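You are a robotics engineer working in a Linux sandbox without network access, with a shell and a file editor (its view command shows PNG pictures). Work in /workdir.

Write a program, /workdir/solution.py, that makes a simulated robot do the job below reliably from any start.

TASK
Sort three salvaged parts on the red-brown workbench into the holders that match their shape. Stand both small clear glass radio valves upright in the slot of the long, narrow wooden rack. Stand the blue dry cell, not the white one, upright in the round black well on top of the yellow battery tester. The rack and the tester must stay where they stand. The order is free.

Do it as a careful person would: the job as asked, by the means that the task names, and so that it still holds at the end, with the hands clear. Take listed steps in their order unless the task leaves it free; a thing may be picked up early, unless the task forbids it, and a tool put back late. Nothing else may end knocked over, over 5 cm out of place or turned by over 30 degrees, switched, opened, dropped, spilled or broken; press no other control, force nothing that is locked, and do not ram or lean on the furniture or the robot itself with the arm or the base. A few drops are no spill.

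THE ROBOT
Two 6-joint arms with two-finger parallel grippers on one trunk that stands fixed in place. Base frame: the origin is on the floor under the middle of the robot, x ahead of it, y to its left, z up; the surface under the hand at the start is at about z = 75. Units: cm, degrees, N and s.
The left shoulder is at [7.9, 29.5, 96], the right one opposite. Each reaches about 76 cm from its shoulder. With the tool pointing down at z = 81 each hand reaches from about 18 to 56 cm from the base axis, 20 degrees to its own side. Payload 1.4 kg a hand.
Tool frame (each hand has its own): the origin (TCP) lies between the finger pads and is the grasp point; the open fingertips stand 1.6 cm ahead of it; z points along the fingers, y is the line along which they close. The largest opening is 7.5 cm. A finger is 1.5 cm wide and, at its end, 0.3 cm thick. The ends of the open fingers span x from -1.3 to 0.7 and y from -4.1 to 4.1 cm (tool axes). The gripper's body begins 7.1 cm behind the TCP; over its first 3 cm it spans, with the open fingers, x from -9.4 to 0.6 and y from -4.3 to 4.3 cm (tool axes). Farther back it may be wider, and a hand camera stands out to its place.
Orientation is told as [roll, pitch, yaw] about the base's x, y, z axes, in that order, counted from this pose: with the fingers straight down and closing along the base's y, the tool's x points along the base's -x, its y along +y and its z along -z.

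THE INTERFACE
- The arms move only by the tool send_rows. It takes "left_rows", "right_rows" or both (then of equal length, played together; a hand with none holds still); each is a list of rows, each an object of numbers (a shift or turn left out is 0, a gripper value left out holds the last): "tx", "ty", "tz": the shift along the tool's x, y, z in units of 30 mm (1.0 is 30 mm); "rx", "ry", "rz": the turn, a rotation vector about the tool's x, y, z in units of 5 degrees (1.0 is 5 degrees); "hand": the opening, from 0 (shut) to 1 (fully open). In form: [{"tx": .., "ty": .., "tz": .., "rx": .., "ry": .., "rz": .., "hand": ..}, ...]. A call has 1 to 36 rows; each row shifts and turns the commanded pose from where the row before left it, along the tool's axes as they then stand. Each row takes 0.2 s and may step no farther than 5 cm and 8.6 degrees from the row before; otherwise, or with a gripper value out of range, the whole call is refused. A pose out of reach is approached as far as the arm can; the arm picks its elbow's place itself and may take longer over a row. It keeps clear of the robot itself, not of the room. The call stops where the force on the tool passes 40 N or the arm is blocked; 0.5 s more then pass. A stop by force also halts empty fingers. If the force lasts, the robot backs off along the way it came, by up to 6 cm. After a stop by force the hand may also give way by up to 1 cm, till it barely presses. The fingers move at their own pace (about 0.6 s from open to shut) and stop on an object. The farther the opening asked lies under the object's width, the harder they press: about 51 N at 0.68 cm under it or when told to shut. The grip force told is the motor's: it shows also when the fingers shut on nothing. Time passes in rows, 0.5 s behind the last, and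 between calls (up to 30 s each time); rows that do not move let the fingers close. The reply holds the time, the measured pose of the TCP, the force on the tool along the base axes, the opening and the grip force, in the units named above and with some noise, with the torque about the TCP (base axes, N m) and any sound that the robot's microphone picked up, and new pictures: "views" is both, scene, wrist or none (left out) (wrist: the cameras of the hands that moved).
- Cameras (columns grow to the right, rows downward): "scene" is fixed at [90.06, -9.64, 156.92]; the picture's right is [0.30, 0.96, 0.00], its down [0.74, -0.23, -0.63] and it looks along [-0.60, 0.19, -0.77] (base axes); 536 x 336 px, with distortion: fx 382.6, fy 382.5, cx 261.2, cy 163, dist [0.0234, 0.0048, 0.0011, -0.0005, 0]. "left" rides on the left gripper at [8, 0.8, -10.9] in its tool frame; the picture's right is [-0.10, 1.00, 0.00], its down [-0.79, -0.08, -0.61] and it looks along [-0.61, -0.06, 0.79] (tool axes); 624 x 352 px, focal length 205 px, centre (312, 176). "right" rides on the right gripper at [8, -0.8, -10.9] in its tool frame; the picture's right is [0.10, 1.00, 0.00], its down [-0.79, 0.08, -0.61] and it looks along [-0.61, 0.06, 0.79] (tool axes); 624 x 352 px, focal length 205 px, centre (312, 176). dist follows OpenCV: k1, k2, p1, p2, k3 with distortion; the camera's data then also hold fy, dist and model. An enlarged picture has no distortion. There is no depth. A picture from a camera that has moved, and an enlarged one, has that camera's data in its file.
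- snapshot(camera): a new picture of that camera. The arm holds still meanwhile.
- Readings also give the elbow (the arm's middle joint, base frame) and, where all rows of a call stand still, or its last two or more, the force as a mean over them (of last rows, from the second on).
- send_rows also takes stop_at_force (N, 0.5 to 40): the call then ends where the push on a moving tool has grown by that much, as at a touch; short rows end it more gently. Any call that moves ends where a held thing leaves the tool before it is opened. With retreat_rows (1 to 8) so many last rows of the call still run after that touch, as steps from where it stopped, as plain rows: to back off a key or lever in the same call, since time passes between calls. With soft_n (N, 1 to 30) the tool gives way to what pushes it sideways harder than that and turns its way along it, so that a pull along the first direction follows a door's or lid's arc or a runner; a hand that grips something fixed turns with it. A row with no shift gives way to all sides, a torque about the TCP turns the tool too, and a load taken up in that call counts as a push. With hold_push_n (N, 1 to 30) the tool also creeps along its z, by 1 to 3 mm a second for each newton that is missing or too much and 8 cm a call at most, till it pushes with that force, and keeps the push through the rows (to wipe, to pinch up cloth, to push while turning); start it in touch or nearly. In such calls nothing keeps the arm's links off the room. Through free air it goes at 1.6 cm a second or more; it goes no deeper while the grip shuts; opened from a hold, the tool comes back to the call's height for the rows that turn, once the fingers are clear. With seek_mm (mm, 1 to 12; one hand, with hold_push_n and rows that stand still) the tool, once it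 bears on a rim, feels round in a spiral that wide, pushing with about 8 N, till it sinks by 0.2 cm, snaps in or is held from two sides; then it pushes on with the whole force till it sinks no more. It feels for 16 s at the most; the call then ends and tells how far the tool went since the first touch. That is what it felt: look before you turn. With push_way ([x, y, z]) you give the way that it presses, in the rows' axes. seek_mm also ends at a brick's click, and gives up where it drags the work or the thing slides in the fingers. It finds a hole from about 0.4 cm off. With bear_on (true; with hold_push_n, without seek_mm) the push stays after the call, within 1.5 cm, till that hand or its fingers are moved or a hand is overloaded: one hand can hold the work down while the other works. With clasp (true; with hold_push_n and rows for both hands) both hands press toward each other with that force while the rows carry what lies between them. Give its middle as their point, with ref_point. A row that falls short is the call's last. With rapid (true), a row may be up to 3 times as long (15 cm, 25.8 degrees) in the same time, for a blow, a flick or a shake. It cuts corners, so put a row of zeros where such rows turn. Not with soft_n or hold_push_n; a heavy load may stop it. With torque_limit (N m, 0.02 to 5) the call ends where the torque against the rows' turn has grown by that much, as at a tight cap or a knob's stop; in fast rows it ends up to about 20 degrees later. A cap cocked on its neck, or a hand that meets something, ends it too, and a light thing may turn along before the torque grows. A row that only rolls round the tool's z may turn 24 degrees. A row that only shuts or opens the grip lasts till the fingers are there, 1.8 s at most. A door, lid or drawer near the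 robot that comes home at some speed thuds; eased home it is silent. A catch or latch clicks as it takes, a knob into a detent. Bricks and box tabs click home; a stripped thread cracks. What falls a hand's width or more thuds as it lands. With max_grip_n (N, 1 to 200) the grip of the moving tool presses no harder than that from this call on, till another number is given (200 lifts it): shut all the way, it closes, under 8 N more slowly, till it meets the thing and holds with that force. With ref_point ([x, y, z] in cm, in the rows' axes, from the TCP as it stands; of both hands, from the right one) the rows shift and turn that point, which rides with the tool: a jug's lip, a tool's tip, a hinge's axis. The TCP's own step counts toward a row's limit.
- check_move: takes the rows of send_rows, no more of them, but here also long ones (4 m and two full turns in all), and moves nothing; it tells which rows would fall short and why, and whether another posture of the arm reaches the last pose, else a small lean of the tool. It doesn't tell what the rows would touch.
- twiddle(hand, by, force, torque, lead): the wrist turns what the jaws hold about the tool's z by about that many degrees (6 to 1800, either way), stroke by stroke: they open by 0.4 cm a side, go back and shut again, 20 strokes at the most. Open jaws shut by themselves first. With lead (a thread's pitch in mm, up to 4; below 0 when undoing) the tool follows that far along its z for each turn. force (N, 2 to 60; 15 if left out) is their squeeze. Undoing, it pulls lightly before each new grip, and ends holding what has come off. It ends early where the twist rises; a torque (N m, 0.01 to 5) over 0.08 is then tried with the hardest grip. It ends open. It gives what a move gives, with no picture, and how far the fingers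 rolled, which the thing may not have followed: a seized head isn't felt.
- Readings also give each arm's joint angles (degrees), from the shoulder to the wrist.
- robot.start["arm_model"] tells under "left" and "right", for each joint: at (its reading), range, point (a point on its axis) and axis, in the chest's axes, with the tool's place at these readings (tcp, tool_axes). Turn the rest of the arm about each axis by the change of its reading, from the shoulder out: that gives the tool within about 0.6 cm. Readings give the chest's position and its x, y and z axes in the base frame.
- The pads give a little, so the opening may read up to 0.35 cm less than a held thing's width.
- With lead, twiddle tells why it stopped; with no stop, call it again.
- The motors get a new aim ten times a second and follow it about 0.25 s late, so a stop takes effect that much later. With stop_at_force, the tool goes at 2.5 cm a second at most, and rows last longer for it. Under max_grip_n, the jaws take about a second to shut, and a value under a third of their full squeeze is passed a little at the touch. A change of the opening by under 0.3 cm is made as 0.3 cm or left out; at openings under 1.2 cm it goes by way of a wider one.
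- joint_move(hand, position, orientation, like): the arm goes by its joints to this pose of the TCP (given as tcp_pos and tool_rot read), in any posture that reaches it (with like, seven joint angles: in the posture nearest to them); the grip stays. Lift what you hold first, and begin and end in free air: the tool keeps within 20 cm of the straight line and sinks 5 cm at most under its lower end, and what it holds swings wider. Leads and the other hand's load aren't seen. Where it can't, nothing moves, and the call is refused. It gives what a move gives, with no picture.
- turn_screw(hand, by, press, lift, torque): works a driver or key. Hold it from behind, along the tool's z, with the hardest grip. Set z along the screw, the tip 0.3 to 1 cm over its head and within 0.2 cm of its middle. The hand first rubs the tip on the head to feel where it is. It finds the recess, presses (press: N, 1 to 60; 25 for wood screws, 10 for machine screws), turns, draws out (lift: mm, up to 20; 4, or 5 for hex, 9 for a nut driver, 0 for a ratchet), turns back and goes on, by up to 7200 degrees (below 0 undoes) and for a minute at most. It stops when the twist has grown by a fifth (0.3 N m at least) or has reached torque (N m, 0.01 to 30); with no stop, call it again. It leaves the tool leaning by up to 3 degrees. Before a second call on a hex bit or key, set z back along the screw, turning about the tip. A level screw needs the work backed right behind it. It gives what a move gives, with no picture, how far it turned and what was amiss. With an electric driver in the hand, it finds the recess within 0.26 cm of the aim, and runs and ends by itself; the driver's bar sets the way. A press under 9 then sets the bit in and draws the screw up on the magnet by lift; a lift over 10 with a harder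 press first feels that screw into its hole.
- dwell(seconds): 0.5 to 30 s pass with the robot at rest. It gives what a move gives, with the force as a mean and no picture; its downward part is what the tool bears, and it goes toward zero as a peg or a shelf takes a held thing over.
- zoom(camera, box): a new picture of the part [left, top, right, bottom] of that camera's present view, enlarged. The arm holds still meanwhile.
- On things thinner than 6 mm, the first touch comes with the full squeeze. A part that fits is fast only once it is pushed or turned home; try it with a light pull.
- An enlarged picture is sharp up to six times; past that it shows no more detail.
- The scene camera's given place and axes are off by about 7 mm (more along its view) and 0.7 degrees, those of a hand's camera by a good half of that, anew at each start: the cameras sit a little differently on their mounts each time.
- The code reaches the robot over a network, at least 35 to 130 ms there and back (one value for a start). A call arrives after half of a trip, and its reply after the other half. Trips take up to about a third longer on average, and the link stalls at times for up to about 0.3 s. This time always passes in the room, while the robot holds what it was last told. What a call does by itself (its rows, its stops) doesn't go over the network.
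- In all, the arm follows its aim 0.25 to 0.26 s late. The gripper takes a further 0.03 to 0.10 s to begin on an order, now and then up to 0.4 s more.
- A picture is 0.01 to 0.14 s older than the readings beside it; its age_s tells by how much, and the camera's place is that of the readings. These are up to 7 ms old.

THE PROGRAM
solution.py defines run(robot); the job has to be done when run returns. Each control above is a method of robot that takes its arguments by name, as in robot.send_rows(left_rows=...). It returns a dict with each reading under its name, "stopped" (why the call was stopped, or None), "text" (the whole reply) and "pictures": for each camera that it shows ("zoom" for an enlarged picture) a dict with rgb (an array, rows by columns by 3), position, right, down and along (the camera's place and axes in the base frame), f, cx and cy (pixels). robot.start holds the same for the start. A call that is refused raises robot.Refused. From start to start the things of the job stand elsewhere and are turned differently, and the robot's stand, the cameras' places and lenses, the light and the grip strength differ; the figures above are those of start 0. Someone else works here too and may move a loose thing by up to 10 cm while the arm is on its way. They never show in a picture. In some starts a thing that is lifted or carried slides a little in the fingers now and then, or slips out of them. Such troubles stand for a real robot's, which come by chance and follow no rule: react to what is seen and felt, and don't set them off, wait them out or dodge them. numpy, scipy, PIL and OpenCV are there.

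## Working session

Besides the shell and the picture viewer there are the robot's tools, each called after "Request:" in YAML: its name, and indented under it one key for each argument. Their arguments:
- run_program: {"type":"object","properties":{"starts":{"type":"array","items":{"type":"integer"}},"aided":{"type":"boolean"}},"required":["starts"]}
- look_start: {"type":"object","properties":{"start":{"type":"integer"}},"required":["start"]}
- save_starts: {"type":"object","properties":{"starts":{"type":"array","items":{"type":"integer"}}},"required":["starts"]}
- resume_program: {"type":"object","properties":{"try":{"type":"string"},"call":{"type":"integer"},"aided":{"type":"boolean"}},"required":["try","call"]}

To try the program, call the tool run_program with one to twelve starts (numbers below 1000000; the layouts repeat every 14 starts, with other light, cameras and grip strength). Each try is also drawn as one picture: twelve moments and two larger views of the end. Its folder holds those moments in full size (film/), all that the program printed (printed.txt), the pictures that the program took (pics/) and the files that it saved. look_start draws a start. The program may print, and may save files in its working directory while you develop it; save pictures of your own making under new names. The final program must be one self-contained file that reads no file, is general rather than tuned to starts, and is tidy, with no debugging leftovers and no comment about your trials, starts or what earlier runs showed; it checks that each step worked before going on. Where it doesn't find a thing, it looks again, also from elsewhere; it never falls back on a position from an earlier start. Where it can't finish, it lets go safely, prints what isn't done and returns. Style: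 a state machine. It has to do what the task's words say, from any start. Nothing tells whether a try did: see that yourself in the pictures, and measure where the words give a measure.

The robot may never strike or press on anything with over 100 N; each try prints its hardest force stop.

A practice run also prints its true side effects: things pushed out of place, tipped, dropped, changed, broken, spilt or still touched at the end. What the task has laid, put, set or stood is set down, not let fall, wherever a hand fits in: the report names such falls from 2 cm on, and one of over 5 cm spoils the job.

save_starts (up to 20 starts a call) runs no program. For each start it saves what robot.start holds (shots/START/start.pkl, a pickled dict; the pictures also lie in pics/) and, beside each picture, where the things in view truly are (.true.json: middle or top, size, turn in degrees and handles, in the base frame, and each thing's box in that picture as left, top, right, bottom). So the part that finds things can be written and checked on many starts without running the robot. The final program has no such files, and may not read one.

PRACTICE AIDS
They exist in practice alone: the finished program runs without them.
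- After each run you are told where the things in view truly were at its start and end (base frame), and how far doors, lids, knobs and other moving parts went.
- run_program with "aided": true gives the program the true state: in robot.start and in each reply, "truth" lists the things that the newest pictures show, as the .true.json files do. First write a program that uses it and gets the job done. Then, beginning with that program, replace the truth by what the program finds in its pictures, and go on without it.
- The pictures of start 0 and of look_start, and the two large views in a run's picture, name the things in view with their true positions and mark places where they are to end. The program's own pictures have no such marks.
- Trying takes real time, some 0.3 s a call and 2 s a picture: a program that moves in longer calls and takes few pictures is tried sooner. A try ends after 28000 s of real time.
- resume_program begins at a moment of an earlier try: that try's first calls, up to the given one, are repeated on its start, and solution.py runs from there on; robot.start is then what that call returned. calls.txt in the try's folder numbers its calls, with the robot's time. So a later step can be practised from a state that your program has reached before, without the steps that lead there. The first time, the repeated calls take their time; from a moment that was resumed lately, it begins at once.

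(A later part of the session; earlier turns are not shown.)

Request:
run_program:
  starts: [1,2,3,4,5,6,7]
  aided: true

```text
start 1: the program ran to its end; ended at 231 s after 214 calls; force stops 0; side effects: none; picture: runs/012_start1/film.png
truly, at the start (base frame, cm): preamp valve middle [47.1, 19.5, 77.7], turned 53.0 degrees; valve rack top [60.8, 5.7, 75.5], turned 45.0 degrees; output valve middle [44.8, 1.1, 77.7], turned -174.0 degrees; dry cell middle [39.5, -9.6, 77.4], turned 6.0 degrees; battery tester well top [53.5, -13.2, 78.0], turned -135.0 degrees; watch head middle [36.8, -28.4, 75.9], turned -124.0 degrees; battery tester test button middle [51.1, -15.7, 78.3], slid to -0.0 (shut 0.0, open 0.2); dry cell middle [47.4, -26.1, 77.4], turned -15.0 degrees; watch head middle [31.1, -34.1, 75.9], turned -135.0 degrees; battery tester middle [54.5, -16.2, 77.3], turned -135.0 degrees; watch bracelet middle [39.6, -37.1, 75.8], turned -47.0 degrees; watch head middle [25.5, -39.7, 75.9], turned -124.0 degrees; watch tray middle [30.8, -40.6, 75.6], turned -135.0 degrees; cherry bench middle drawer middle [43.6, -4.7, 64.2], slid to 0.0 (shut 0.0, open 32.0); watch bracelet middle [30.4, -46.3, 75.8], turned -47.0 degrees; valve rack middle [60.8, 5.7, 75.9], turned 45.0 degrees
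truly, at the end (base frame, cm): preamp valve middle [59.1, 3.5, 78.2], turned 40.0 degrees; valve rack top [60.8, 5.7, 75.5], turned 45.0 degrees; output valve middle [65.0, 9.3, 78.2], turned -157.0 degrees; dry cell middle [53.7, -13.1, 80.4], turned -7.0 degrees; battery tester well top [53.5, -13.2, 78.0], turned -135.0 degrees; watch head middle [25.5, -39.7, 75.9], turned -124.0 degrees; watch head middle [31.1, -34.1, 75.9], turned -135.0 degrees; watch tray middle [30.8, -40.6, 75.6], turned -135.0 degrees; watch bracelet middle [30.4, -46.3, 75.8], turned -47.0 degrees; watch head middle [19.8, -45.4, 75.9], turned -145.0 degrees; watch bracelet middle [39.6, -37.1, 75.8], turned -47.0 degrees; watch head middle [36.8, -28.4, 75.9], turned -124.0 degrees; cross screwdriver middle [48.1, -45.2, 76.5], turned 50.0 degrees; dry cell middle [47.4, -26.1, 77.4], turned -15.0 degrees; timegrapher start button middle [29.2, -63.1, 77.8], slid to -0.0 (shut 0.0, open 0.2); timegrapher lift angle knob middle [25.3, -67.0, 78.3], turned to 90.0 degrees (shut 0.0, open 180.0)
truly, parts that move: battery tester test button slides from 0 (shut) to 2 (open) mm: -0 at the start, -0 to -0 on the way, -0 at the end; cherry bench middle drawer slides from 0 (shut) to 320 (open) mm: 0 at the start, 0 to 0 on the way, 0 at the end; ultrasonic cleaner start button slides from 0 (shut) to 2 (open) mm: -0 at the start, -0 to -0 on the way, -0 at the end; ultrasonic cleaner lid turns from 0 (shut) to 100 (open) degrees: -0 at the start, -0 to -0 on the way, -0 at the end; timegrapher start button slides from 0 (shut) to 2 (open) mm: -0 at the start, -0 to -0 on the way, -0 at the end; timegrapher lift angle knob turns from 0 (shut) to 180 (open) degrees: 90 at the start, 90 to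 90 on the way, 90 at the end
SUR APP GRA CAR INS REL SUR APP GRA CAR INS REL SUR APP GRA CAR INS REL SUR FIN 215 calls

start 2: the program ran to its end; ended at 207 s after 206 calls; force stops 0; side effects: none; picture: runs/012_start2/film.png
truly, at the start (base frame, cm): preamp valve middle [49.5, 2.0, 77.7], turned -95.0 degrees; valve rack top [53.7, -1.4, 75.5], turned 45.0 degrees; output valve middle [38.7, -2.2, 77.7], turned -111.0 degrees; dry cell middle [32.1, -5.4, 77.4], turned 150.0 degrees; battery tester well top [46.5, -20.3, 78.0], turned -135.0 degrees; battery tester test button middle [44.0, -22.8, 78.3], slid to -0.0 (shut 0.0, open 0.2); battery tester middle [47.4, -23.3, 77.3], turned -135.0 degrees; dry cell middle [40.3, -33.2, 77.4], turned -15.0 degrees; watch head middle [29.7, -35.5, 75.9], turned -124.0 degrees; cherry bench middle drawer middle [36.6, -11.8, 64.2], slid to 0.0 (shut 0.0, open 32.0); valve rack middle [53.7, -1.4, 75.9], turned 45.0 degrees; watch head middle [24.0, -41.2, 75.9], turned -135.0 degrees; watch bracelet middle [32.5, -44.2, 75.8], turned -47.0 degrees; fuzz circuit board clamped in its holder middle [61.5, -9.2, 76.6], turned -135.0 degrees; watch tray middle [23.7, -47.7, 75.6], turned -135.0 degrees; watch head middle [18.4, -46.8, 75.9], turned -124.0 degrees
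truly, at the end (base frame, cm): preamp valve middle [58.6, 2.8, 78.2], turned -74.0 degrees; valve rack top [53.7, -1.4, 75.5], turned 45.0 degrees; output valve middle [54.3, -0.8, 78.2], turned -133.0 degrees; dry cell middle [46.6, -20.2, 80.4], turned 120.0 degrees; battery tester well top [46.5, -20.3, 78.0], turned -135.0 degrees; watch head middle [29.7, -35.5, 75.9], turned -124.0 degrees; watch head middle [24.0, -41.2, 75.9], turned -135.0 degrees; watch bracelet middle [32.5, -44.2, 75.8], turned -47.0 degrees; dry cell middle [40.3, -33.2, 77.4], turned -15.0 degrees; watch tray middle [23.7, -47.7, 75.6], turned -135.0 degrees; watch head middle [18.4, -46.8, 75.9], turned -124.0 degrees; watch bracelet middle [23.3, -53.4, 75.8], turned -47.0 degrees; cross screwdriver middle [41.0, -52.3, 76.5], turned 50.0 degrees; battery tester test button middle [44.0, -22.8, 78.3], slid to -0.0 (shut 0.0, open 0.2); watch head middle [12.7, -52.5, 75.9], turned -145.0 degrees; battery tester middle [47.4, -23.3, 77.3], turned -135.0 degrees
truly, parts that move: battery tester test button slides from 0 (shut) to 2 (open) mm: -0 at the start, -0 to -0 on the way, -0 at the end; cherry bench middle drawer slides from 0 (shut) to 320 (open) mm: 0 at the start, 0 to 0 on the way, 0 at the end; valve tester test button slides from 0 (shut) to 2 (open) mm: -0 at the start, -0 to -0 on the way, -0 at the end; valve tester type knob turns from 0 (shut) to 180 (open) degrees: 0 at the start, 0 to 0 on the way, 0 at the end
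SUR APP GRA CAR INS REL SUR APP GRA CAR INS REL SUR APP GRA CAR INS REL SUR FIN 207 calls

start 3: the program ran to its end; ended at 229 s after 229 calls; force stops 0; side effects: none; picture: runs/012_start3/film.png
truly, at the start (base frame, cm): preamp valve middle [52.5, 13.8, 77.7], turned 145.0 degrees; valve rack top [60.8, 5.7, 75.5], turned 45.0 degrees; output valve middle [48.1, 5.4, 77.7], turned 52.0 degrees; dry cell middle [42.4, -9.9, 77.4], turned -45.0 degrees; battery tester well top [53.5, -13.2, 78.0], turned -135.0 degrees; watch head middle [36.8, -28.4, 75.9], turned -124.0 degrees; battery tester test button middle [51.1, -15.7, 78.3], slid to -0.0 (shut 0.0, open 0.2); dry cell middle [47.4, -26.2, 77.4], turned -15.0 degrees; watch head middle [31.1, -34.1, 75.9], turned -135.0 degrees; battery tester middle [54.4, -16.3, 77.3], turned -135.0 degrees; watch bracelet middle [39.5, -37.2, 75.8], turned -47.0 degrees; watch head middle [25.5, -39.7, 75.9], turned -124.0 degrees; watch tray middle [30.8, -40.7, 75.6], turned -135.0 degrees; cherry bench middle drawer middle [43.6, -4.7, 64.2], slid to 0.0 (shut 0.0, open 32.0); watch bracelet middle [30.3, -46.4, 75.8], turned -47.0 degrees; cross screwdriver middle [48.1, -45.3, 76.5], turned 50.0 degrees
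truly, at the end (base frame, cm): preamp valve middle [64.2, 9.5, 78.2], turned 145.0 degrees; valve rack top [60.8, 5.7, 75.5], turned 45.0 degrees; output valve middle [59.6, 3.8, 78.2], turned 56.0 degrees; dry cell middle [53.7, -13.2, 80.4], turned -54.0 degrees; battery tester well top [53.6, -13.2, 78.0], turned -135.0 degrees; watch head middle [25.5, -39.7, 75.9], turned -124.0 degrees; watch head middle [31.1, -34.1, 75.9], turned -135.0 degrees; watch tray middle [30.8, -40.7, 75.6], turned -135.0 degrees; watch bracelet middle [30.3, -46.4, 75.8], turned -47.0 degrees; watch head middle [19.8, -45.4, 75.9], turned -145.0 degrees; watch bracelet middle [39.5, -37.2, 75.8], turned -47.0 degrees; watch head middle [36.8, -28.4, 75.9], turned -124.0 degrees; cross screwdriver middle [48.1, -45.3, 76.5], turned 50.0 degrees; dry cell middle [47.4, -26.2, 77.4], turned -15.0 degrees; timegrapher start button middle [29.2, -63.1, 77.8], slid to -0.0 (shut 0.0, open 0.2); camera battery middle [10.6, -57.3, 76.0], turned -115.0 degrees
truly, parts that move: battery tester test button slides from 0 (shut) to 2 (open) mm: -0 at the start, -0 to -0 on the way, -0 at the end; cherry bench middle drawer slides from 0 (shut) to 320 (open) mm: 0 at the start, 0 to 0 on the way, 0 at the end; timegrapher lift angle knob turns from 0 (shut) to 180 (open) degrees: 90 at the start, 90 to 90 on the way, 90 at the end; ultrasonic cleaner start button slides from 0 (shut) to 2 (open) mm: -0 at the start, -0 to -0 on the way, -0 at the end; demagnetiser button slides from 0 (shut) to 2 (open) mm: -0 at the start, -0 to -0 on the way, -0 at the end; timegrapher start button slides from 0 (shut) to 2 (open) mm: -0 at the start, -0 to -0 on the way, -0 at the end
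SUR APP GRA CAR INS REL SUR APP GRA CAR INS REL SUR APP GRA CAR INS REL SUR FIN 230 calls

start 4: the program ran to its end; ended at 233 s after 214 calls; force stops 0; side effects: none; picture: runs/012_start4/film.png
truly, at the start (base frame, cm): preamp valve middle [71.3, 16.6, 77.7], turned 28.0 degrees; valve rack top [60.8, 5.7, 75.5], turned 45.0 degrees; output valve middle [46.6, 17.8, 77.7], turned -124.0 degrees; dry cell middle [41.7, -13.1, 77.4], turned 148.0 degrees; battery tester well top [53.5, -13.2, 78.0], turned -135.0 degrees; battery tester test button middle [51.1, -15.7, 78.3], slid to -0.0 (shut 0.0, open 0.2); watch head middle [36.8, -28.4, 75.9], turned -124.0 degrees; dry cell middle [47.4, -26.1, 77.4], turned -15.0 degrees; battery tester middle [54.5, -16.2, 77.3], turned -135.0 degrees; watch head middle [31.1, -34.1, 75.9], turned -135.0 degrees; watch bracelet middle [39.6, -37.1, 75.8], turned -47.0 degrees; cherry bench middle drawer middle [43.6, -4.7, 64.2], slid to 0.0 (shut 0.0, open 32.0); watch head middle [25.5, -39.7, 75.9], turned -124.0 degrees; watch tray middle [30.8, -40.6, 75.6], turned -135.0 degrees; valve rack middle [60.8, 5.7, 75.9], turned 45.0 degrees; watch bracelet middle [30.4, -46.3, 75.8], turned -47.0 degrees
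truly, at the end (base frame, cm): preamp valve middle [65.0, 9.2, 78.2], turned 19.0 degrees; valve rack top [60.8, 5.7, 75.5], turned 45.0 degrees; output valve middle [59.4, 3.7, 78.2], turned -133.0 degrees; dry cell middle [53.7, -13.1, 80.4], turned 141.0 degrees; battery tester well top [53.5, -13.2, 78.0], turned -135.0 degrees; watch head middle [25.5, -39.7, 75.9], turned -124.0 degrees; watch head middle [31.1, -34.1, 75.9], turned -135.0 degrees; watch tray middle [30.8, -40.6, 75.6], turned -135.0 degrees; watch bracelet middle [30.4, -46.3, 75.8], turned -47.0 degrees; watch head middle [19.8, -45.4, 75.9], turned -145.0 degrees; watch bracelet middle [39.6, -37.1, 75.8], turned -47.0 degrees; watch head middle [36.8, -28.4, 75.9], turned -124.0 degrees; cross screwdriver middle [48.1, -45.2, 76.5], turned 50.0 degrees; dry cell middle [47.4, -26.1, 77.4], turned -15.0 degrees; timegrapher start button middle [29.2, -63.1, 77.8], slid to -0.0 (shut 0.0, open 0.2); camera battery middle [10.6, -57.3, 76.0], turned -115.0 degrees
truly, parts that move: battery tester test button slides from 0 (shut) to 2 (open) mm: -0 at the start, -0 to -0 on the way, -0 at the end; cherry bench middle drawer slides from 0 (shut) to 320 (open) mm: 0 at the start, 0 to 0 on the way, 0 at the end; timegrapher lift angle knob turns from 0 (shut) to 180 (open) degrees: 90 at the start, 90 to 90 on the way, 90 at the end; timegrapher start button slides from 0 (shut) to 2 (open) mm: -0 at the start, -0 to -0 on the way, -0 at the end; cherry bench left drawer slides from 0 (shut) to 320 (open) mm: 0 at the start, 0 to 0 on the way, 0 at the end; record cleaner fluid pump slides from 0 (shut) to 8 (open) mm: -0 at the start, -0 to -0 on the way, -0 at the end
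SUR APP GRA CAR INS REL SUR APP GRA CAR INS REL SUR APP GRA CAR INS REL SUR FIN 215 calls

start 5: the program ran to its end; ended at 244 s after 218 calls; force stops 0; side effects: none; picture: runs/012_start5/film.png
truly, at the start (base frame, cm): preamp valve middle [55.5, 24.1, 77.7], turned 40.0 degrees; valve rack top [64.3, 9.2, 75.5], turned 45.0 degrees; output valve middle [55.4, 16.0, 77.7], turned 161.0 degrees; dry cell middle [39.9, -10.4, 77.4], turned 134.0 degrees; battery tester well top [57.1, -9.7, 78.0], turned -135.0 degrees; watch head middle [40.3, -24.9, 75.9], turned -124.0 degrees; watch head middle [34.7, -30.5, 75.9], turned -135.0 degrees; battery tester test button middle [54.6, -12.1, 78.3], slid to -0.0 (shut 0.0, open 0.2); dry cell middle [50.9, -22.6, 77.4], turned -15.0 degrees; watch head middle [29.0, -36.2, 75.9], turned -124.0 degrees; watch tray middle [34.3, -37.1, 75.6], turned -135.0 degrees; watch bracelet middle [43.1, -33.6, 75.8], turned -47.0 degrees; battery tester middle [58.0, -12.7, 77.3], turned -135.0 degrees; watch head middle [23.4, -41.9, 75.9], turned -145.0 degrees; cherry bench middle drawer middle [47.2, -1.2, 64.2], slid to 0.0 (shut 0.0, open 32.0); watch bracelet middle [33.9, -42.8, 75.8], turned -47.0 degrees
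truly, at the end (base frame, cm): preamp valve middle [62.9, 7.2, 78.2], turned 23.0 degrees; valve rack top [64.4, 9.2, 75.5], turned 45.0 degrees; output valve middle [68.7, 12.9, 78.2], turned 159.0 degrees; dry cell middle [57.1, -9.6, 80.4], turned 126.0 degrees; battery tester well top [57.1, -9.7, 78.0], turned -135.0 degrees; watch head middle [29.0, -36.2, 75.9], turned -124.0 degrees; watch head middle [23.4, -41.9, 75.9], turned -145.0 degrees; watch bracelet middle [33.9, -42.8, 75.8], turned -47.0 degrees; watch tray middle [34.3, -37.1, 75.6], turned -135.0 degrees; watch head middle [34.7, -30.5, 75.9], turned -135.0 degrees; watch bracelet middle [43.1, -33.6, 75.8], turned -47.0 degrees; watch head middle [40.3, -24.9, 75.9], turned -124.0 degrees; timegrapher start button middle [32.8, -59.6, 77.8], slid to -0.0 (shut 0.0, open 0.2); camera battery middle [14.2, -53.7, 76.0], turned -115.0 degrees; cross screwdriver middle [51.6, -41.7, 76.5], turned 50.0 degrees; timegrapher lift angle knob middle [28.8, -63.4, 78.3], turned to 90.0 degrees (shut 0.0, open 180.0)
truly, parts that move: battery tester test button slides from 0 (shut) to 2 (open) mm: -0 at the start, -0 to -0 on the way, -0 at the end; cherry bench middle drawer slides from 0 (shut) to 320 (open) mm: 0 at the start, 0 to 0 on the way, 0 at the end; demagnetiser button slides from 0 (shut) to 2 (open) mm: -0 at the start, -0 to -0 on the way, -0 at the end; timegrapher start button slides from 0 (shut) to 2 (open) mm: -0 at the start, -0 to -0 on the way, -0 at the end; timegrapher lift angle knob turns from 0 (shut) to 180 (open) degrees: 90 at the start, 90 to 90 on the way, 90 at the end
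SUR SEA APP GRA CAR INS REL SUR SEA APP GRA CAR INS REL SUR APP GRA CAR INS REL SUR FIN 219 calls

start 6: the program ran to its end; ended at 238 s after 233 calls; force stops 0; side effects: none; picture: runs/012_start6/film.png
truly, at the start (base frame, cm): preamp valve middle [49.4, 9.4, 77.7], turned -169.0 degrees; valve rack top [57.3, -4.9, 75.5], turned 45.0 degrees; output valve middle [46.1, 5.2, 77.7], turned 105.0 degrees; dry cell middle [48.2, -15.0, 77.4], turned -40.0 degrees; battery tester well top [50.0, -23.8, 78.0], turned -135.0 degrees; battery tester test button middle [47.5, -26.3, 78.3], slid to -0.0 (shut 0.0, open 0.2); battery tester middle [50.9, -26.9, 77.3], turned -135.0 degrees; watch head middle [33.2, -39.0, 75.9], turned -124.0 degrees; dry cell middle [43.8, -36.8, 77.4], turned -15.0 degrees; cherry bench middle drawer middle [40.1, -15.3, 64.2], slid to 0.0 (shut 0.0, open 32.0); valve rack middle [57.3, -4.9, 75.9], turned 45.0 degrees; watch head middle [27.6, -44.7, 75.9], turned -135.0 degrees; watch bracelet middle [36.0, -47.8, 75.8], turned -47.0 degrees; fuzz circuit board clamped in its holder middle [65.1, -12.7, 76.6], turned -135.0 degrees; watch head middle [21.9, -50.3, 75.9], turned -124.0 degrees; watch tray middle [27.2, -51.3, 75.6], turned -135.0 degrees
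truly, at the end (base frame, cm): preamp valve middle [60.8, -2.2, 78.2], turned -171.0 degrees; valve rack top [57.4, -5.0, 75.5], turned 45.0 degrees; output valve middle [56.0, -6.4, 78.2], turned 88.0 degrees; dry cell middle [50.1, -23.8, 80.4], turned -50.0 degrees; battery tester well top [50.0, -23.8, 78.0], turned -135.0 degrees; watch head middle [33.2, -39.0, 75.9], turned -124.0 degrees; watch head middle [27.6, -44.7, 75.9], turned -135.0 degrees; watch bracelet middle [36.0, -47.8, 75.8], turned -47.0 degrees; dry cell middle [43.8, -36.8, 77.4], turned -15.0 degrees; watch head middle [21.9, -50.3, 75.9], turned -124.0 degrees; watch tray middle [27.2, -51.3, 75.6], turned -135.0 degrees; watch bracelet middle [26.8, -57.0, 75.8], turned -47.0 degrees; battery tester test button middle [47.5, -26.3, 78.3], slid to -0.0 (shut 0.0, open 0.2); watch head middle [16.3, -56.0, 75.9], turned -145.0 degrees; cross screwdriver middle [44.5, -55.9, 76.5], turned 50.0 degrees; battery tester middle [50.9, -26.9, 77.3], turned -135.0 degrees
truly, parts that move: battery tester test button slides from 0 (shut) to 2 (open) mm: -0 at the start, -0 to -0 on the way, -0 at the end; cherry bench middle drawer slides from 0 (shut) to 320 (open) mm: 0 at the start, 0 to 0 on the way, 0 at the end; ultrasonic cleaner start button slides from 0 (shut) to 2 (open) mm: -0 at the start, -0 to -0 on the way, -0 at the end; cherry bench left drawer slides from 0 (shut) to 320 (open) mm: 0 at the start, 0 to 0 on the way, 0 at the end
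SUR APP GRA CAR INS REL SUR APP GRA CAR INS REL SUR APP GRA CAR INS REL SUR FIN 234 calls

start 7: the program ran to its end; ended at 256 s after 262 calls; force stops 0; side effects: none; picture: runs/012_start7/film.png
truly, at the start (base frame, cm): preamp valve middle [54.2, 19.7, 77.7], turned -76.0 degrees; valve rack top [53.7, -1.4, 75.5], turned 45.0 degrees; output valve middle [47.1, 10.5, 77.7], turned 91.0 degrees; dry cell middle [33.2, -2.7, 77.4], turned 91.0 degrees; battery tester well top [46.5, -20.3, 78.0], turned -135.0 degrees; battery tester test button middle [44.0, -22.8, 78.3], slid to -0.0 (shut 0.0, open 0.2); battery tester middle [47.4, -23.3, 77.3], turned -135.0 degrees; watch head middle [29.7, -35.5, 75.9], turned -124.0 degrees; dry cell middle [40.3, -33.2, 77.4], turned -15.0 degrees; cherry bench middle drawer middle [36.6, -11.8, 64.2], slid to 0.0 (shut 0.0, open 32.0); valve rack middle [53.7, -1.4, 75.9], turned 45.0 degrees; watch head middle [24.1, -41.1, 75.9], turned -135.0 degrees; watch bracelet middle [32.5, -44.2, 75.8], turned -47.0 degrees; fuzz circuit board clamped in its holder middle [61.5, -9.2, 76.6], turned -135.0 degrees
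truly, at the end (base frame, cm): preamp valve middle [52.1, -3.7, 78.2], turned -100.0 degrees; valve rack top [53.7, -1.4, 75.5], turned 45.0 degrees; output valve middle [57.7, 1.9, 78.2], turned 87.0 degrees; dry cell middle [46.6, -20.2, 80.4], turned 60.0 degrees; battery tester well top [46.4, -20.2, 78.0], turned -135.0 degrees; watch head middle [29.7, -35.5, 75.9], turned -124.0 degrees; watch head middle [24.1, -41.1, 75.9], turned -135.0 degrees; watch bracelet middle [32.5, -44.2, 75.8], turned -47.0 degrees; dry cell middle [40.3, -33.2, 77.4], turned -15.0 degrees; watch tray middle [23.7, -47.7, 75.6], turned -135.0 degrees; watch head middle [18.4, -46.8, 75.9], turned -124.0 degrees; watch bracelet middle [23.3, -53.4, 75.8], turned -47.0 degrees; battery tester test button middle [44.0, -22.7, 78.3], slid to -0.0 (shut 0.0, open 0.2); cross screwdriver middle [41.0, -52.3, 76.5], turned 50.0 degrees; watch head middle [12.7, -52.5, 75.9], turned -145.0 degrees; battery tester middle [47.4, -23.3, 77.3], turned -135.0 degrees
truly, parts that move: battery tester test button slides from 0 (shut) to 2 (open) mm: -0 at the start, -0 to -0 on the way, -0 at the end; cherry bench middle drawer slides from 0 (shut) to 320 (open) mm: 0 at the start, 0 to 0 on the way, 0 at the end; cherry bench left drawer slides from 0 (shut) to 320 (open) mm: 0 at the start, 0 to 0 on the way, 0 at the end
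SUR APP GRA CAR INS REL SUR APP GRA CAR INS REL SUR APP GRA CAR INS REL SUR FIN 263 calls
```

```bash
cd /workdir; grep -v 'held\|nudge' runs/012_start5/trace.txt | cut -c1-230 | head -48
```

```text
[  0     0] == SURVEY
[  1     2]    travel left True [ 27.99  38.   100.01] err [0.03 0.02 0.07]
[  2     7]    travel right True [ 27.99 -38.   100.01] err [-0.33  0.12 -0.07]
[ 11     7]        fit rack 0.64 [65.18  9.82 76.79] d [ 0.03 -0.31  0.36] tilt 0.66
[ 12     7]        fit well 0.88 [57.54 -8.95 79.66] d [ 0.32 -0.4   0.97] tilt 0.66
[ 13     7]        fit valve 0.62 [56.18 26.09 75.59] d [ 0.11 -0.29  0.35] tilt 0.90
[ 14     7]        fit valve 0.60 [56.02 17.67 75.67] d [ 0.15 -0.32  0.42] tilt 0.86
[ 15     7]        fit cell 0.62 [39.04 -8.41 74.82] d [-0.09  0.09 -0.07] tilt 1.72
[ 16     7]        fit cell 0.71 [ 50.6  -21.47  75.29] d [ 0.12 -0.05  0.18] tilt 0.84
[ 16     7] == SEARCH
[ 17    23]    travel left True [37.71 15.21 97.01] err [-0.26  0.17 -0.03]
[ 24    23]        fit cell 0.81 [ 41.25 -10.76  75.46] d [-0.05  0.1   0.1 ] tilt 2.41
[ 24    23] == PLAN
[ 24    23]   things [('rack', [65.2, 9.8, 75.0]), ("tester's well", [57.5, -8.9, 78.0]), ('valve', [56.2, 26.1, 75.0]), ('valve', [56.0, 17.7, 75.0]), ('blue cell', [41.2, -10.8, 75.0]), ('white cell', [50.6, -21.5, 75.0])]
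[ 24    23]   plan 6.27 left valve [56.18 26.09 75.  ] -> rack [63.01  7.75 75.5 ] lean 48.00
[ 24    23] == APPROACH
[ 25    32]    travel left True [46.7  26.83 88.  ] err [ 0.27 -0.21  0.39]
[ 26    32]        seek fingers 0.80 [47.32 26.66 88.1 ] d [ 0.28  0.01 -0.28] tilt 131.73
[ 26    32]    calib True [-0.03 -0.03 -0.39 -0.07 -0.01  0.13]
[ 27    32]        seek valve 0.70 [56.03 24.47 76.2 ] d [-0.15 -1.62  1.2 ] tilt 1.58
[ 27    32] == GRASP
[ 28    38]    travel left True [55.84 24.36 84.3 ] err [0.09 0.15 0.23]
[ 29    38]        seek valve 0.73 [55.89 23.79 75.86] d [-0.14 -0.67 -0.35] tilt 1.92
[ 31    40]        seek valve 0.73 [55.85 23.76 75.89] d [-0.04 -0.04  0.03] tilt 1.94
[ 33    42]        seek valve 0.73 [55.72 23.72 75.89] d [-0.13 -0.04 -0.  ] tilt 2.00
[ 35    44]        seek valve 0.74 [55.58 23.72 75.9 ] d [-0.15 -0.    0.01] tilt 1.54
[ 37    45]        seek valve 0.73 [55.6  23.69 75.9 ] d [ 0.02 -0.03 -0.  ] tilt 2.87
[ 38    49]    grip (0,) 2.01
[ 38    49] == CARRY
[ 40    52]    travel left True [55.29 23.64 88.  ] err [-0.22  0.02 -0.26]
[ 41    52]        fit valve 0.70 [55.25 23.71 83.97] d [-0.01 -0.02  0.12] tilt 2.87
[ 41    52]        seek valve 0.72 [55.23 23.71 83.97] d [-0.03 -0.02  0.12] tilt 2.22
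[ 42    57]    travel left True [54.9  10.91 88.  ] err [0.01 0.14 1.23]
[ 43    57]        fit valve 0.71 [55.19 11.04 85.5 ] d [-0.02  0.01  0.  ] tilt 4.09
[ 43    57]        seek valve 0.71 [55.19 11.05 85.49] d [-0.02  0.01 -0.  ] tilt 3.76
[ 44    57]        seek rack 0.90 [64.99  8.52 76.51] d [-0.19 -1.3   1.51] tilt 2.20
[ 44    57] == INSERT
[ 45    64]    travel left True [62.69  6.34 84.5 ] err [ 0.06 -0.18  0.47]
[ 46    64]        fit valve 0.72 [62.92  6.15 81.23] d [-0.01 -0.   -0.  ] tilt 2.25
[ 46    64]        seek valve 0.73 [62.91  6.15 81.23] d [-0.02 -0.01 -0.  ] tilt 2.02
[ 47    64]        fit rack 0.87 [64.71  8.18 76.13] d [-0.27 -0.34 -0.38] tilt 2.34
[ 47    64]        seek rack 0.87 [64.72  8.17 76.12] d [-0.27 -0.35 -0.39] tilt 2.43
[ 49    66]        fit valve 0.71 [62.72  6.27 80.19] d [-0.02 -0.01  0.  ] tilt 1.80
[ 49    66]        seek valve 0.71 [62.72  6.27 80.19] d [-0.03 -0.01  0.  ] tilt 1.69
[ 50    66]        fit rack 0.87 [64.65  8.21 76.11] d [-0.07  0.02 -0.02] tilt 2.47
[ 50    66]        seek rack 0.87 [64.65  8.2  76.11] d [-0.06  0.02 -0.02] tilt 2.49
[ 52    68]        fit valve 0.67 [62.76  6.23 79.16] d [ 0.01 -0.01 -0.  ] tilt 1.41
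[ 52    68]        seek valve 0.68 [62.75  6.23 79.15] d [ 0.01 -0.01 -0.01] tilt 0.60
```

Request:
run_program:
  starts: [8,9,10,11,12,13]
  aided: true

```text
start 8: the program ran to its end; ended at 278 s after 286 calls; force stops 0; side effects: none; picture: runs/013_start8/film.png
truly, at the start (base frame, cm): preamp valve middle [53.2, 7.1, 77.7], turned 116.0 degrees; valve rack top [60.8, -1.4, 75.5], turned 45.0 degrees; output valve middle [52.8, 16.0, 77.7], turned -179.0 degrees; dry cell middle [51.1, -3.8, 77.4], turned 50.0 degrees; battery tester well top [53.5, -20.3, 78.0], turned -135.0 degrees; battery tester test button middle [51.1, -22.8, 78.3], slid to -0.0 (shut 0.0, open 0.2); watch head middle [36.8, -35.5, 75.9], turned -124.0 degrees; battery tester middle [54.4, -23.3, 77.3], turned -135.0 degrees; dry cell middle [47.4, -33.2, 77.4], turned -15.0 degrees; cherry bench middle drawer middle [43.6, -11.8, 64.2], slid to 0.0 (shut 0.0, open 32.0); watch head middle [31.1, -41.2, 75.9], turned -135.0 degrees; valve rack middle [60.8, -1.4, 75.9], turned 45.0 degrees; watch bracelet middle [39.5, -44.2, 75.8], turned -47.0 degrees; watch head middle [25.5, -46.8, 75.9], turned -124.0 degrees; watch tray middle [30.8, -47.7, 75.6], turned -135.0 degrees; fuzz circuit board clamped in its holder middle [68.6, -9.2, 76.6], turned -135.0 degrees
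truly, at the end (base frame, cm): preamp valve middle [59.2, -3.1, 78.2], turned 105.0 degrees; valve rack top [60.8, -1.4, 75.5], turned 45.0 degrees; output valve middle [64.1, 1.3, 78.2], turned 171.0 degrees; dry cell middle [53.8, -20.1, 80.4], turned 76.0 degrees; battery tester well top [53.6, -20.1, 78.0], turned -135.0 degrees; watch head middle [31.1, -41.2, 75.9], turned -135.0 degrees; watch head middle [36.8, -35.5, 75.9], turned -124.0 degrees; watch head middle [25.5, -46.8, 75.9], turned -124.0 degrees; watch tray middle [30.8, -47.7, 75.6], turned -135.0 degrees; watch bracelet middle [39.5, -44.2, 75.8], turned -47.0 degrees; watch bracelet middle [30.3, -53.4, 75.8], turned -47.0 degrees; watch head middle [19.8, -52.5, 75.9], turned -145.0 degrees; dry cell middle [47.4, -33.2, 77.4], turned -15.0 degrees; cross screwdriver middle [48.1, -52.3, 76.5], turned 50.0 degrees; battery tester test button middle [51.1, -22.6, 78.3], slid to -0.0 (shut 0.0, open 0.2); battery tester middle [54.5, -23.2, 77.3], turned -135.0 degrees
truly, parts that move: battery tester test button slides from 0 (shut) to 2 (open) mm: -0 at the start, -0 to -0 on the way, -0 at the end; cherry bench middle drawer slides from 0 (shut) to 320 (open) mm: 0 at the start, 0 to 0 on the way, 0 at the end; cherry bench left drawer slides from 0 (shut) to 320 (open) mm: 0 at the start, 0 to 0 on the way, 0 at the end
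SUR APP GRA CAR INS REL SUR APP GRA CAR INS REL SUR APP GRA CAR INS REL SUR FIN 287 calls

start 9: the program ran to its end; ended at 449 s after 432 calls; force stops 0; side effects: none; picture: runs/013_start9/film.png
truly, at the start (base frame, cm): preamp valve middle [32.5, 7.1, 77.7], turned 131.0 degrees; valve rack top [47.4, 14.8, 75.5], turned 135.0 degrees; output valve middle [35.9, -5.4, 77.7], turned -8.0 degrees; dry cell middle [64.3, -13.4, 77.4], turned 94.0 degrees; battery tester well top [66.3, 7.6, 78.0], turned -45.0 degrees; valve rack middle [47.4, 14.8, 75.9], turned 135.0 degrees; fuzz circuit board clamped in its holder middle [55.2, 22.6, 76.6], turned -45.0 degrees; single record middle [40.0, 38.5, 75.1], turned 45.0 degrees; record cleaner fluid pump middle [35.4, 54.4, 87.8], slid to -0.0 (shut 0.0, open 0.8); cherry bench middle drawer middle [57.8, -2.3, 64.2], slid to 0.0 (shut 0.0, open 32.0)
truly, at the end (base frame, cm): preamp valve middle [49.8, 12.5, 78.2], turned 149.0 degrees; valve rack top [47.4, 14.8, 75.5], turned 135.0 degrees; output valve middle [44.6, 17.9, 78.2], turned 24.0 degrees; dry cell middle [66.3, 7.6, 80.4], turned 160.0 degrees; battery tester well top [66.2, 7.5, 78.0], turned -45.0 degrees; record cleaner fluid pump middle [35.4, 54.4, 87.8], slid to -0.0 (shut 0.0, open 0.8); single record middle [40.0, 38.5, 75.1], turned 45.0 degrees; felt polishing pad middle [21.2, 52.3, 77.3], turned 45.0 degrees; record cleaner suction arm middle [47.7, 66.7, 90.4], turned to 0.0 degrees (shut 0.0, open 55.0); valve rack middle [47.4, 14.8, 75.9], turned 135.0 degrees; fuzz circuit board clamped in its holder middle [55.2, 22.6, 76.6], turned -45.0 degrees; velvet record brush middle [8.5, 65.1, 76.7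], turned 129.0 degrees; valve tester type knob middle [62.6, 52.0, 82.8], turned to 0.0 degrees (shut 0.0, open 180.0); record cleaner platter middle [30.8, 78.1, 88.1], turned to 0.0 degrees (shut 0.0, open 360.0); record cleaner middle [33.3, 75.7, 81.0], turned -45.0 degrees; valve tester test button middle [67.9, 45.9, 82.3], slid to -0.0 (shut 0.0, open 0.2)
truly, parts that move: record cleaner fluid pump slides from 0 (shut) to 8 (open) mm: -0 at the start, -0 to -0 on the way, -0 at the end; cherry bench middle drawer slides from 0 (shut) to 320 (open) mm: 0 at the start, 0 to 0 on the way, 0 at the end; record cleaner suction arm turns from 0 (shut) to 55 (open) degrees: 0 at the start, 0 to 0 on the way, 0 at the end; cherry bench left drawer slides from 0 (shut) to 320 (open) mm: 0 at the start, 0 to 0 on the way, 0 at the end; valve tester type knob turns from 0 (shut) to 180 (open) degrees: 0 at the start, 0 to 0 on the way, 0 at the end; record cleaner platter turns from 0 (shut) to 360 (open) degrees: 0 at the start, 0 to 0 on the way, 0 at the end; record cleaner vacuum switch turns from -9 (shut) to 9 (open) degrees: -9 at the start, -9 to -9 on the way, -9 at the end; battery tester test button slides from 0 (shut) to 2 (open) mm: -0 at the start, -0 to -0 on the way, -0 at the end
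SUR APP GRA CAR INS REL SUR APP GRA CAR INS REL SUR APP GRA CAR INS PUT REL SUR APP GRA CAR INS REL SUR APP SUR APP GRA CAR INS REL SUR FIN 433 calls

start 10: the program ran to its end; ended at 225 s after 210 calls; force stops 0; side effects: none; picture: runs/013_start10/film.png
truly, at the start (base frame, cm): preamp valve middle [57.9, 19.6, 77.7], turned -162.0 degrees; valve rack top [60.8, -1.4, 75.5], turned 45.0 degrees; output valve middle [50.1, 7.2, 77.7], turned -27.0 degrees; dry cell middle [37.1, -5.7, 77.4], turned 12.0 degrees; battery tester well top [53.5, -20.3, 78.0], turned -135.0 degrees; battery tester test button middle [51.1, -22.8, 78.3], slid to -0.0 (shut 0.0, open 0.2); watch head middle [36.8, -35.5, 75.9], turned -124.0 degrees; dry cell middle [47.4, -33.2, 77.4], turned -15.0 degrees; battery tester middle [54.4, -23.3, 77.3], turned -135.0 degrees; watch head middle [31.1, -41.2, 75.9], turned -135.0 degrees; cherry bench middle drawer middle [43.6, -11.8, 64.2], slid to 0.0 (shut 0.0, open 32.0); watch bracelet middle [39.5, -44.2, 75.8], turned -47.0 degrees; watch head middle [25.5, -46.8, 75.9], turned -124.0 degrees; watch tray middle [30.8, -47.7, 75.6], turned -135.0 degrees; valve rack middle [60.8, -1.4, 75.9], turned 45.0 degrees; watch bracelet middle [30.3, -53.4, 75.8], turned -47.0 degrees
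truly, at the end (base frame, cm): preamp valve middle [64.2, 1.3, 78.2], turned -175.0 degrees; valve rack top [60.8, -1.4, 75.5], turned 45.0 degrees; output valve middle [59.3, -3.2, 78.2], turned -41.0 degrees; dry cell middle [53.7, -20.2, 80.4], turned -14.0 degrees; battery tester well top [53.5, -20.3, 78.0], turned -135.0 degrees; watch head middle [31.1, -41.2, 75.9], turned -135.0 degrees; watch head middle [36.8, -35.5, 75.9], turned -124.0 degrees; watch head middle [25.5, -46.8, 75.9], turned -124.0 degrees; watch tray middle [30.8, -47.7, 75.6], turned -135.0 degrees; watch bracelet middle [39.5, -44.2, 75.8], turned -47.0 degrees; watch bracelet middle [30.3, -53.4, 75.8], turned -47.0 degrees; watch head middle [19.8, -52.5, 75.9], turned -145.0 degrees; dry cell middle [47.4, -33.2, 77.4], turned -15.0 degrees; cross screwdriver middle [48.1, -52.3, 76.5], turned 50.0 degrees; battery tester test button middle [51.1, -22.8, 78.3], slid to -0.0 (shut 0.0, open 0.2); battery tester middle [54.4, -23.3, 77.3], turned -135.0 degrees
truly, parts that move: battery tester test button slides from 0 (shut) to 2 (open) mm: -0 at the start, -0 to -0 on the way, -0 at the end; cherry bench middle drawer slides from 0 (shut) to 320 (open) mm: 0 at the start, 0 to 0 on the way, 0 at the end; ultrasonic cleaner start button slides from 0 (shut) to 2 (open) mm: -0 at the start, -0 to -0 on the way, -0 at the end; timegrapher start button slides from 0 (shut) to 2 (open) mm: -0 at the start, -0 to -0 on the way, -0 at the end; cherry bench left drawer slides from 0 (shut) to 320 (open) mm: 0 at the start, 0 to 0 on the way, 0 at the end; valve tester test button slides from 0 (shut) to 2 (open) mm: -0 at the start, -0 to -0 on the way, -0 at the end
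SUR APP GRA CAR INS REL SUR APP GRA CAR INS REL SUR APP GRA CAR INS REL SUR FIN 211 calls

start 11: the program ran to its end; ended at 407 s after 471 calls; force stops 0; side effects: none; picture: runs/013_start11/film.png
truly, at the start (base frame, cm): preamp valve middle [68.8, 16.6, 77.7], turned -16.0 degrees; valve rack top [60.8, 5.7, 75.5], turned 45.0 degrees; output valve middle [54.7, 11.6, 77.7], turned 82.0 degrees; dry cell middle [52.3, 5.7, 77.4], turned 71.0 degrees; battery tester well top [53.5, -13.2, 78.0], turned -135.0 degrees; watch head middle [36.8, -28.4, 75.9], turned -124.0 degrees; battery tester test button middle [51.1, -15.7, 78.3], slid to -0.0 (shut 0.0, open 0.2); dry cell middle [47.4, -26.2, 77.4], turned -15.0 degrees; watch head middle [31.1, -34.1, 75.9], turned -135.0 degrees; battery tester middle [54.4, -16.3, 77.3], turned -135.0 degrees; watch bracelet middle [39.5, -37.2, 75.8], turned -47.0 degrees; valve rack middle [60.8, 5.7, 75.9], turned 45.0 degrees; watch head middle [25.5, -39.7, 75.9], turned -124.0 degrees; watch tray middle [30.8, -40.7, 75.6], turned -135.0 degrees; cherry bench middle drawer middle [43.6, -4.7, 64.2], slid to 0.0 (shut 0.0, open 32.0); watch bracelet middle [30.3, -46.4, 75.8], turned -47.0 degrees
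truly, at the end (base frame, cm): preamp valve middle [63.3, 7.5, 78.2], turned -25.0 degrees; valve rack top [60.8, 5.7, 75.5], turned 45.0 degrees; output valve middle [57.1, 1.3, 78.2], turned 85.0 degrees; dry cell middle [56.0, -11.9, 80.4], turned 35.0 degrees; battery tester well top [56.0, -11.9, 78.0], turned -154.0 degrees; watch head middle [25.5, -39.7, 75.9], turned -124.0 degrees; watch head middle [31.1, -34.1, 75.9], turned -135.0 degrees; watch tray middle [30.8, -40.7, 75.6], turned -135.0 degrees; watch bracelet middle [30.3, -46.4, 75.8], turned -47.0 degrees; watch head middle [19.8, -45.4, 75.9], turned -145.0 degrees; watch bracelet middle [39.5, -37.2, 75.8], turned -47.0 degrees; watch head middle [36.8, -28.4, 75.9], turned -124.0 degrees; cross screwdriver middle [48.1, -45.3, 76.5], turned 50.0 degrees; dry cell middle [47.4, -26.2, 77.4], turned -15.0 degrees; timegrapher start button middle [29.2, -63.1, 77.8], slid to -0.0 (shut 0.0, open 0.2); timegrapher lift angle knob middle [25.2, -67.0, 78.3], turned to 90.0 degrees (shut 0.0, open 180.0)
truly, parts that move: battery tester test button slides from 0 (shut) to 2 (open) mm: -0 at the start, -0 to -0 on the way, -0 at the end; cherry bench middle drawer slides from 0 (shut) to 320 (open) mm: 0 at the start, 0 to 0 on the way, 0 at the end; ultrasonic cleaner start button slides from 0 (shut) to 2 (open) mm: -0 at the start, -0 to -0 on the way, -0 at the end; ultrasonic cleaner lid turns from 0 (shut) to 100 (open) degrees: -0 at the start, -0 to -0 on the way, -0 at the end; timegrapher start button slides from 0 (shut) to 2 (open) mm: -0 at the start, -0 to -0 on the way, -0 at the end; timegrapher lift angle knob turns from 0 (shut) to 180 (open) degrees: 90 at the start, 90 to 90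 on the way, 90 at the end
SUR APP GRA CAR INS REL SUR APP GRA CAR INS PUT REL SUR APP GRA CAR INS REL SUR APP GRA CAR INS REL SUR FIN 472 calls

start 12: the program ran to its end; ended at 278 s after 233 calls; force stops 0; side effects: none; picture: runs/013_start12/film.png
truly, at the start (base frame, cm): preamp valve middle [71.6, 13.8, 77.7], turned -67.0 degrees; valve rack top [64.3, 2.1, 75.5], turned 45.0 degrees; output valve middle [48.6, 6.9, 77.7], turned 96.0 degrees; dry cell middle [33.3, -7.1, 77.4], turned -135.0 degrees; battery tester well top [57.1, -16.8, 78.0], turned -135.0 degrees; watch head middle [40.3, -32.0, 75.9], turned -124.0 degrees; battery tester test button middle [54.6, -19.2, 78.3], slid to -0.0 (shut 0.0, open 0.2); watch head middle [34.6, -37.6, 75.9], turned -135.0 degrees; dry cell middle [50.9, -29.7, 77.4], turned -15.0 degrees; battery tester middle [58.0, -19.8, 77.3], turned -135.0 degrees; watch head middle [29.0, -43.3, 75.9], turned -124.0 degrees; watch bracelet middle [43.1, -40.7, 75.8], turned -47.0 degrees; watch tray middle [34.3, -44.2, 75.6], turned -135.0 degrees; cherry bench middle drawer middle [47.2, -8.3, 64.2], slid to 0.0 (shut 0.0, open 32.0); watch head middle [23.3, -48.9, 75.9], turned -145.0 degrees; watch bracelet middle [33.9, -49.9, 75.8], turned -47.0 degrees
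truly, at the end (base frame, cm): preamp valve middle [65.4, 2.6, 78.2], turned -78.0 degrees; valve rack top [64.4, 2.1, 75.5], turned 45.0 degrees; output valve middle [60.9, -1.5, 78.2], turned 81.0 degrees; dry cell middle [57.2, -16.7, 80.4], turned -157.0 degrees; battery tester well top [57.1, -16.8, 78.0], turned -135.0 degrees; watch head middle [29.0, -43.3, 75.9], turned -124.0 degrees; watch head middle [34.6, -37.6, 75.9], turned -135.0 degrees; watch tray middle [34.3, -44.2, 75.6], turned -135.0 degrees; watch head middle [23.3, -48.9, 75.9], turned -145.0 degrees; watch head middle [40.3, -32.0, 75.9], turned -124.0 degrees; watch bracelet middle [33.9, -49.9, 75.8], turned -47.0 degrees; watch bracelet middle [43.1, -40.7, 75.8], turned -47.0 degrees; dry cell middle [50.9, -29.7, 77.4], turned -15.0 degrees; cross screwdriver middle [51.6, -48.8, 76.5], turned 50.0 degrees; camera battery middle [14.1, -60.8, 76.0], turned -115.0 degrees; timegrapher start button middle [32.7, -66.7, 77.8], slid to -0.0 (shut 0.0, open 0.2)
truly, parts that move: battery tester test button slides from 0 (shut) to 2 (open) mm: -0 at the start, -0 to -0 on the way, -0 at the end; cherry bench middle drawer slides from 0 (shut) to 320 (open) mm: 0 at the start, 0 to 0 on the way, 0 at the end; ultrasonic cleaner start button slides from 0 (shut) to 2 (open) mm: -0 at the start, -0 to -0 on the way, -0 at the end; timegrapher start button slides from 0 (shut) to 2 (open) mm: -0 at the start, -0 to -0 on the way, -0 at the end; cherry bench left drawer slides from 0 (shut) to 320 (open) mm: 0 at the start, 0 to 0 on the way, 0 at the end
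SUR SEA APP GRA CAR INS REL SUR APP GRA CAR INS REL SUR APP GRA CAR INS REL SUR FIN 234 calls

start 13: the program ran to its end; ended at 252 s after 238 calls; force stops 0; side effects: none; picture: runs/013_start13/film.png
truly, at the start (base frame, cm): preamp valve middle [67.8, 11.0, 77.7], turned 37.0 degrees; valve rack top [57.3, -4.9, 75.5], turned 45.0 degrees; output valve middle [43.2, -11.0, 77.7], turned -93.0 degrees; dry cell middle [46.8, -8.5, 77.4], turned 41.0 degrees; battery tester well top [50.0, -23.8, 78.0], turned -135.0 degrees; battery tester test button middle [47.5, -26.3, 78.3], slid to -0.0 (shut 0.0, open 0.2); battery tester middle [50.9, -26.9, 77.3], turned -135.0 degrees; dry cell middle [43.8, -36.8, 77.4], turned -15.0 degrees; watch head middle [33.2, -39.0, 75.9], turned -124.0 degrees; cherry bench middle drawer middle [40.1, -15.3, 64.2], slid to 0.0 (shut 0.0, open 32.0); valve rack middle [57.3, -4.9, 75.9], turned 45.0 degrees; watch head middle [27.6, -44.7, 75.9], turned -135.0 degrees; fuzz circuit board clamped in its holder middle [65.1, -12.7, 76.6], turned -135.0 degrees; watch bracelet middle [36.0, -47.8, 75.8], turned -47.0 degrees; watch tray middle [27.2, -51.3, 75.6], turned -135.0 degrees; watch head middle [21.9, -50.3, 75.9], turned -124.0 degrees
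truly, at the end (base frame, cm): preamp valve middle [60.2, -2.6, 78.2], turned 23.0 degrees; valve rack top [57.3, -4.9, 75.5], turned 45.0 degrees; output valve middle [55.3, -7.0, 78.2], turned -96.0 degrees; dry cell middle [50.2, -23.9, 80.4], turned 45.0 degrees; battery tester well top [50.0, -23.8, 78.0], turned -135.0 degrees; watch head middle [33.2, -39.0, 75.9], turned -124.0 degrees; watch head middle [27.6, -44.7, 75.9], turned -135.0 degrees; dry cell middle [43.8, -36.8, 77.4], turned -15.0 degrees; watch bracelet middle [36.0, -47.8, 75.8], turned -47.0 degrees; watch head middle [21.9, -50.3, 75.9], turned -124.0 degrees; watch tray middle [27.2, -51.3, 75.6], turned -135.0 degrees; battery tester test button middle [47.5, -26.3, 78.3], slid to -0.0 (shut 0.0, open 0.2); watch bracelet middle [26.8, -57.0, 75.8], turned -47.0 degrees; watch head middle [16.3, -56.0, 75.9], turned -145.0 degrees; battery tester middle [50.9, -26.9, 77.3], turned -135.0 degrees; cross screwdriver middle [44.5, -55.9, 76.5], turned 50.0 degrees
truly, parts that move: battery tester test button slides from 0 (shut) to 2 (open) mm: -0 at the start, -0 to -0 on the way, -0 at the end; cherry bench middle drawer slides from 0 (shut) to 320 (open) mm: 0 at the start, 0 to 0 on the way, 0 at the end; ultrasonic cleaner start button slides from 0 (shut) to 2 (open) mm: -0 at the start, -0 to -0 on the way, -0 at the end; record cleaner fluid pump slides from 0 (shut) to 8 (open) mm: -0 at the start, -0 to -0 on the way, -0 at the end; cherry bench left drawer slides from 0 (shut) to 320 (open) mm: 0 at the start, 0 to 0 on the way, 0 at the end
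SUR APP GRA CAR INS REL SUR APP GRA CAR INS REL SUR APP GRA CAR INS REL SUR FIN 239 calls
```

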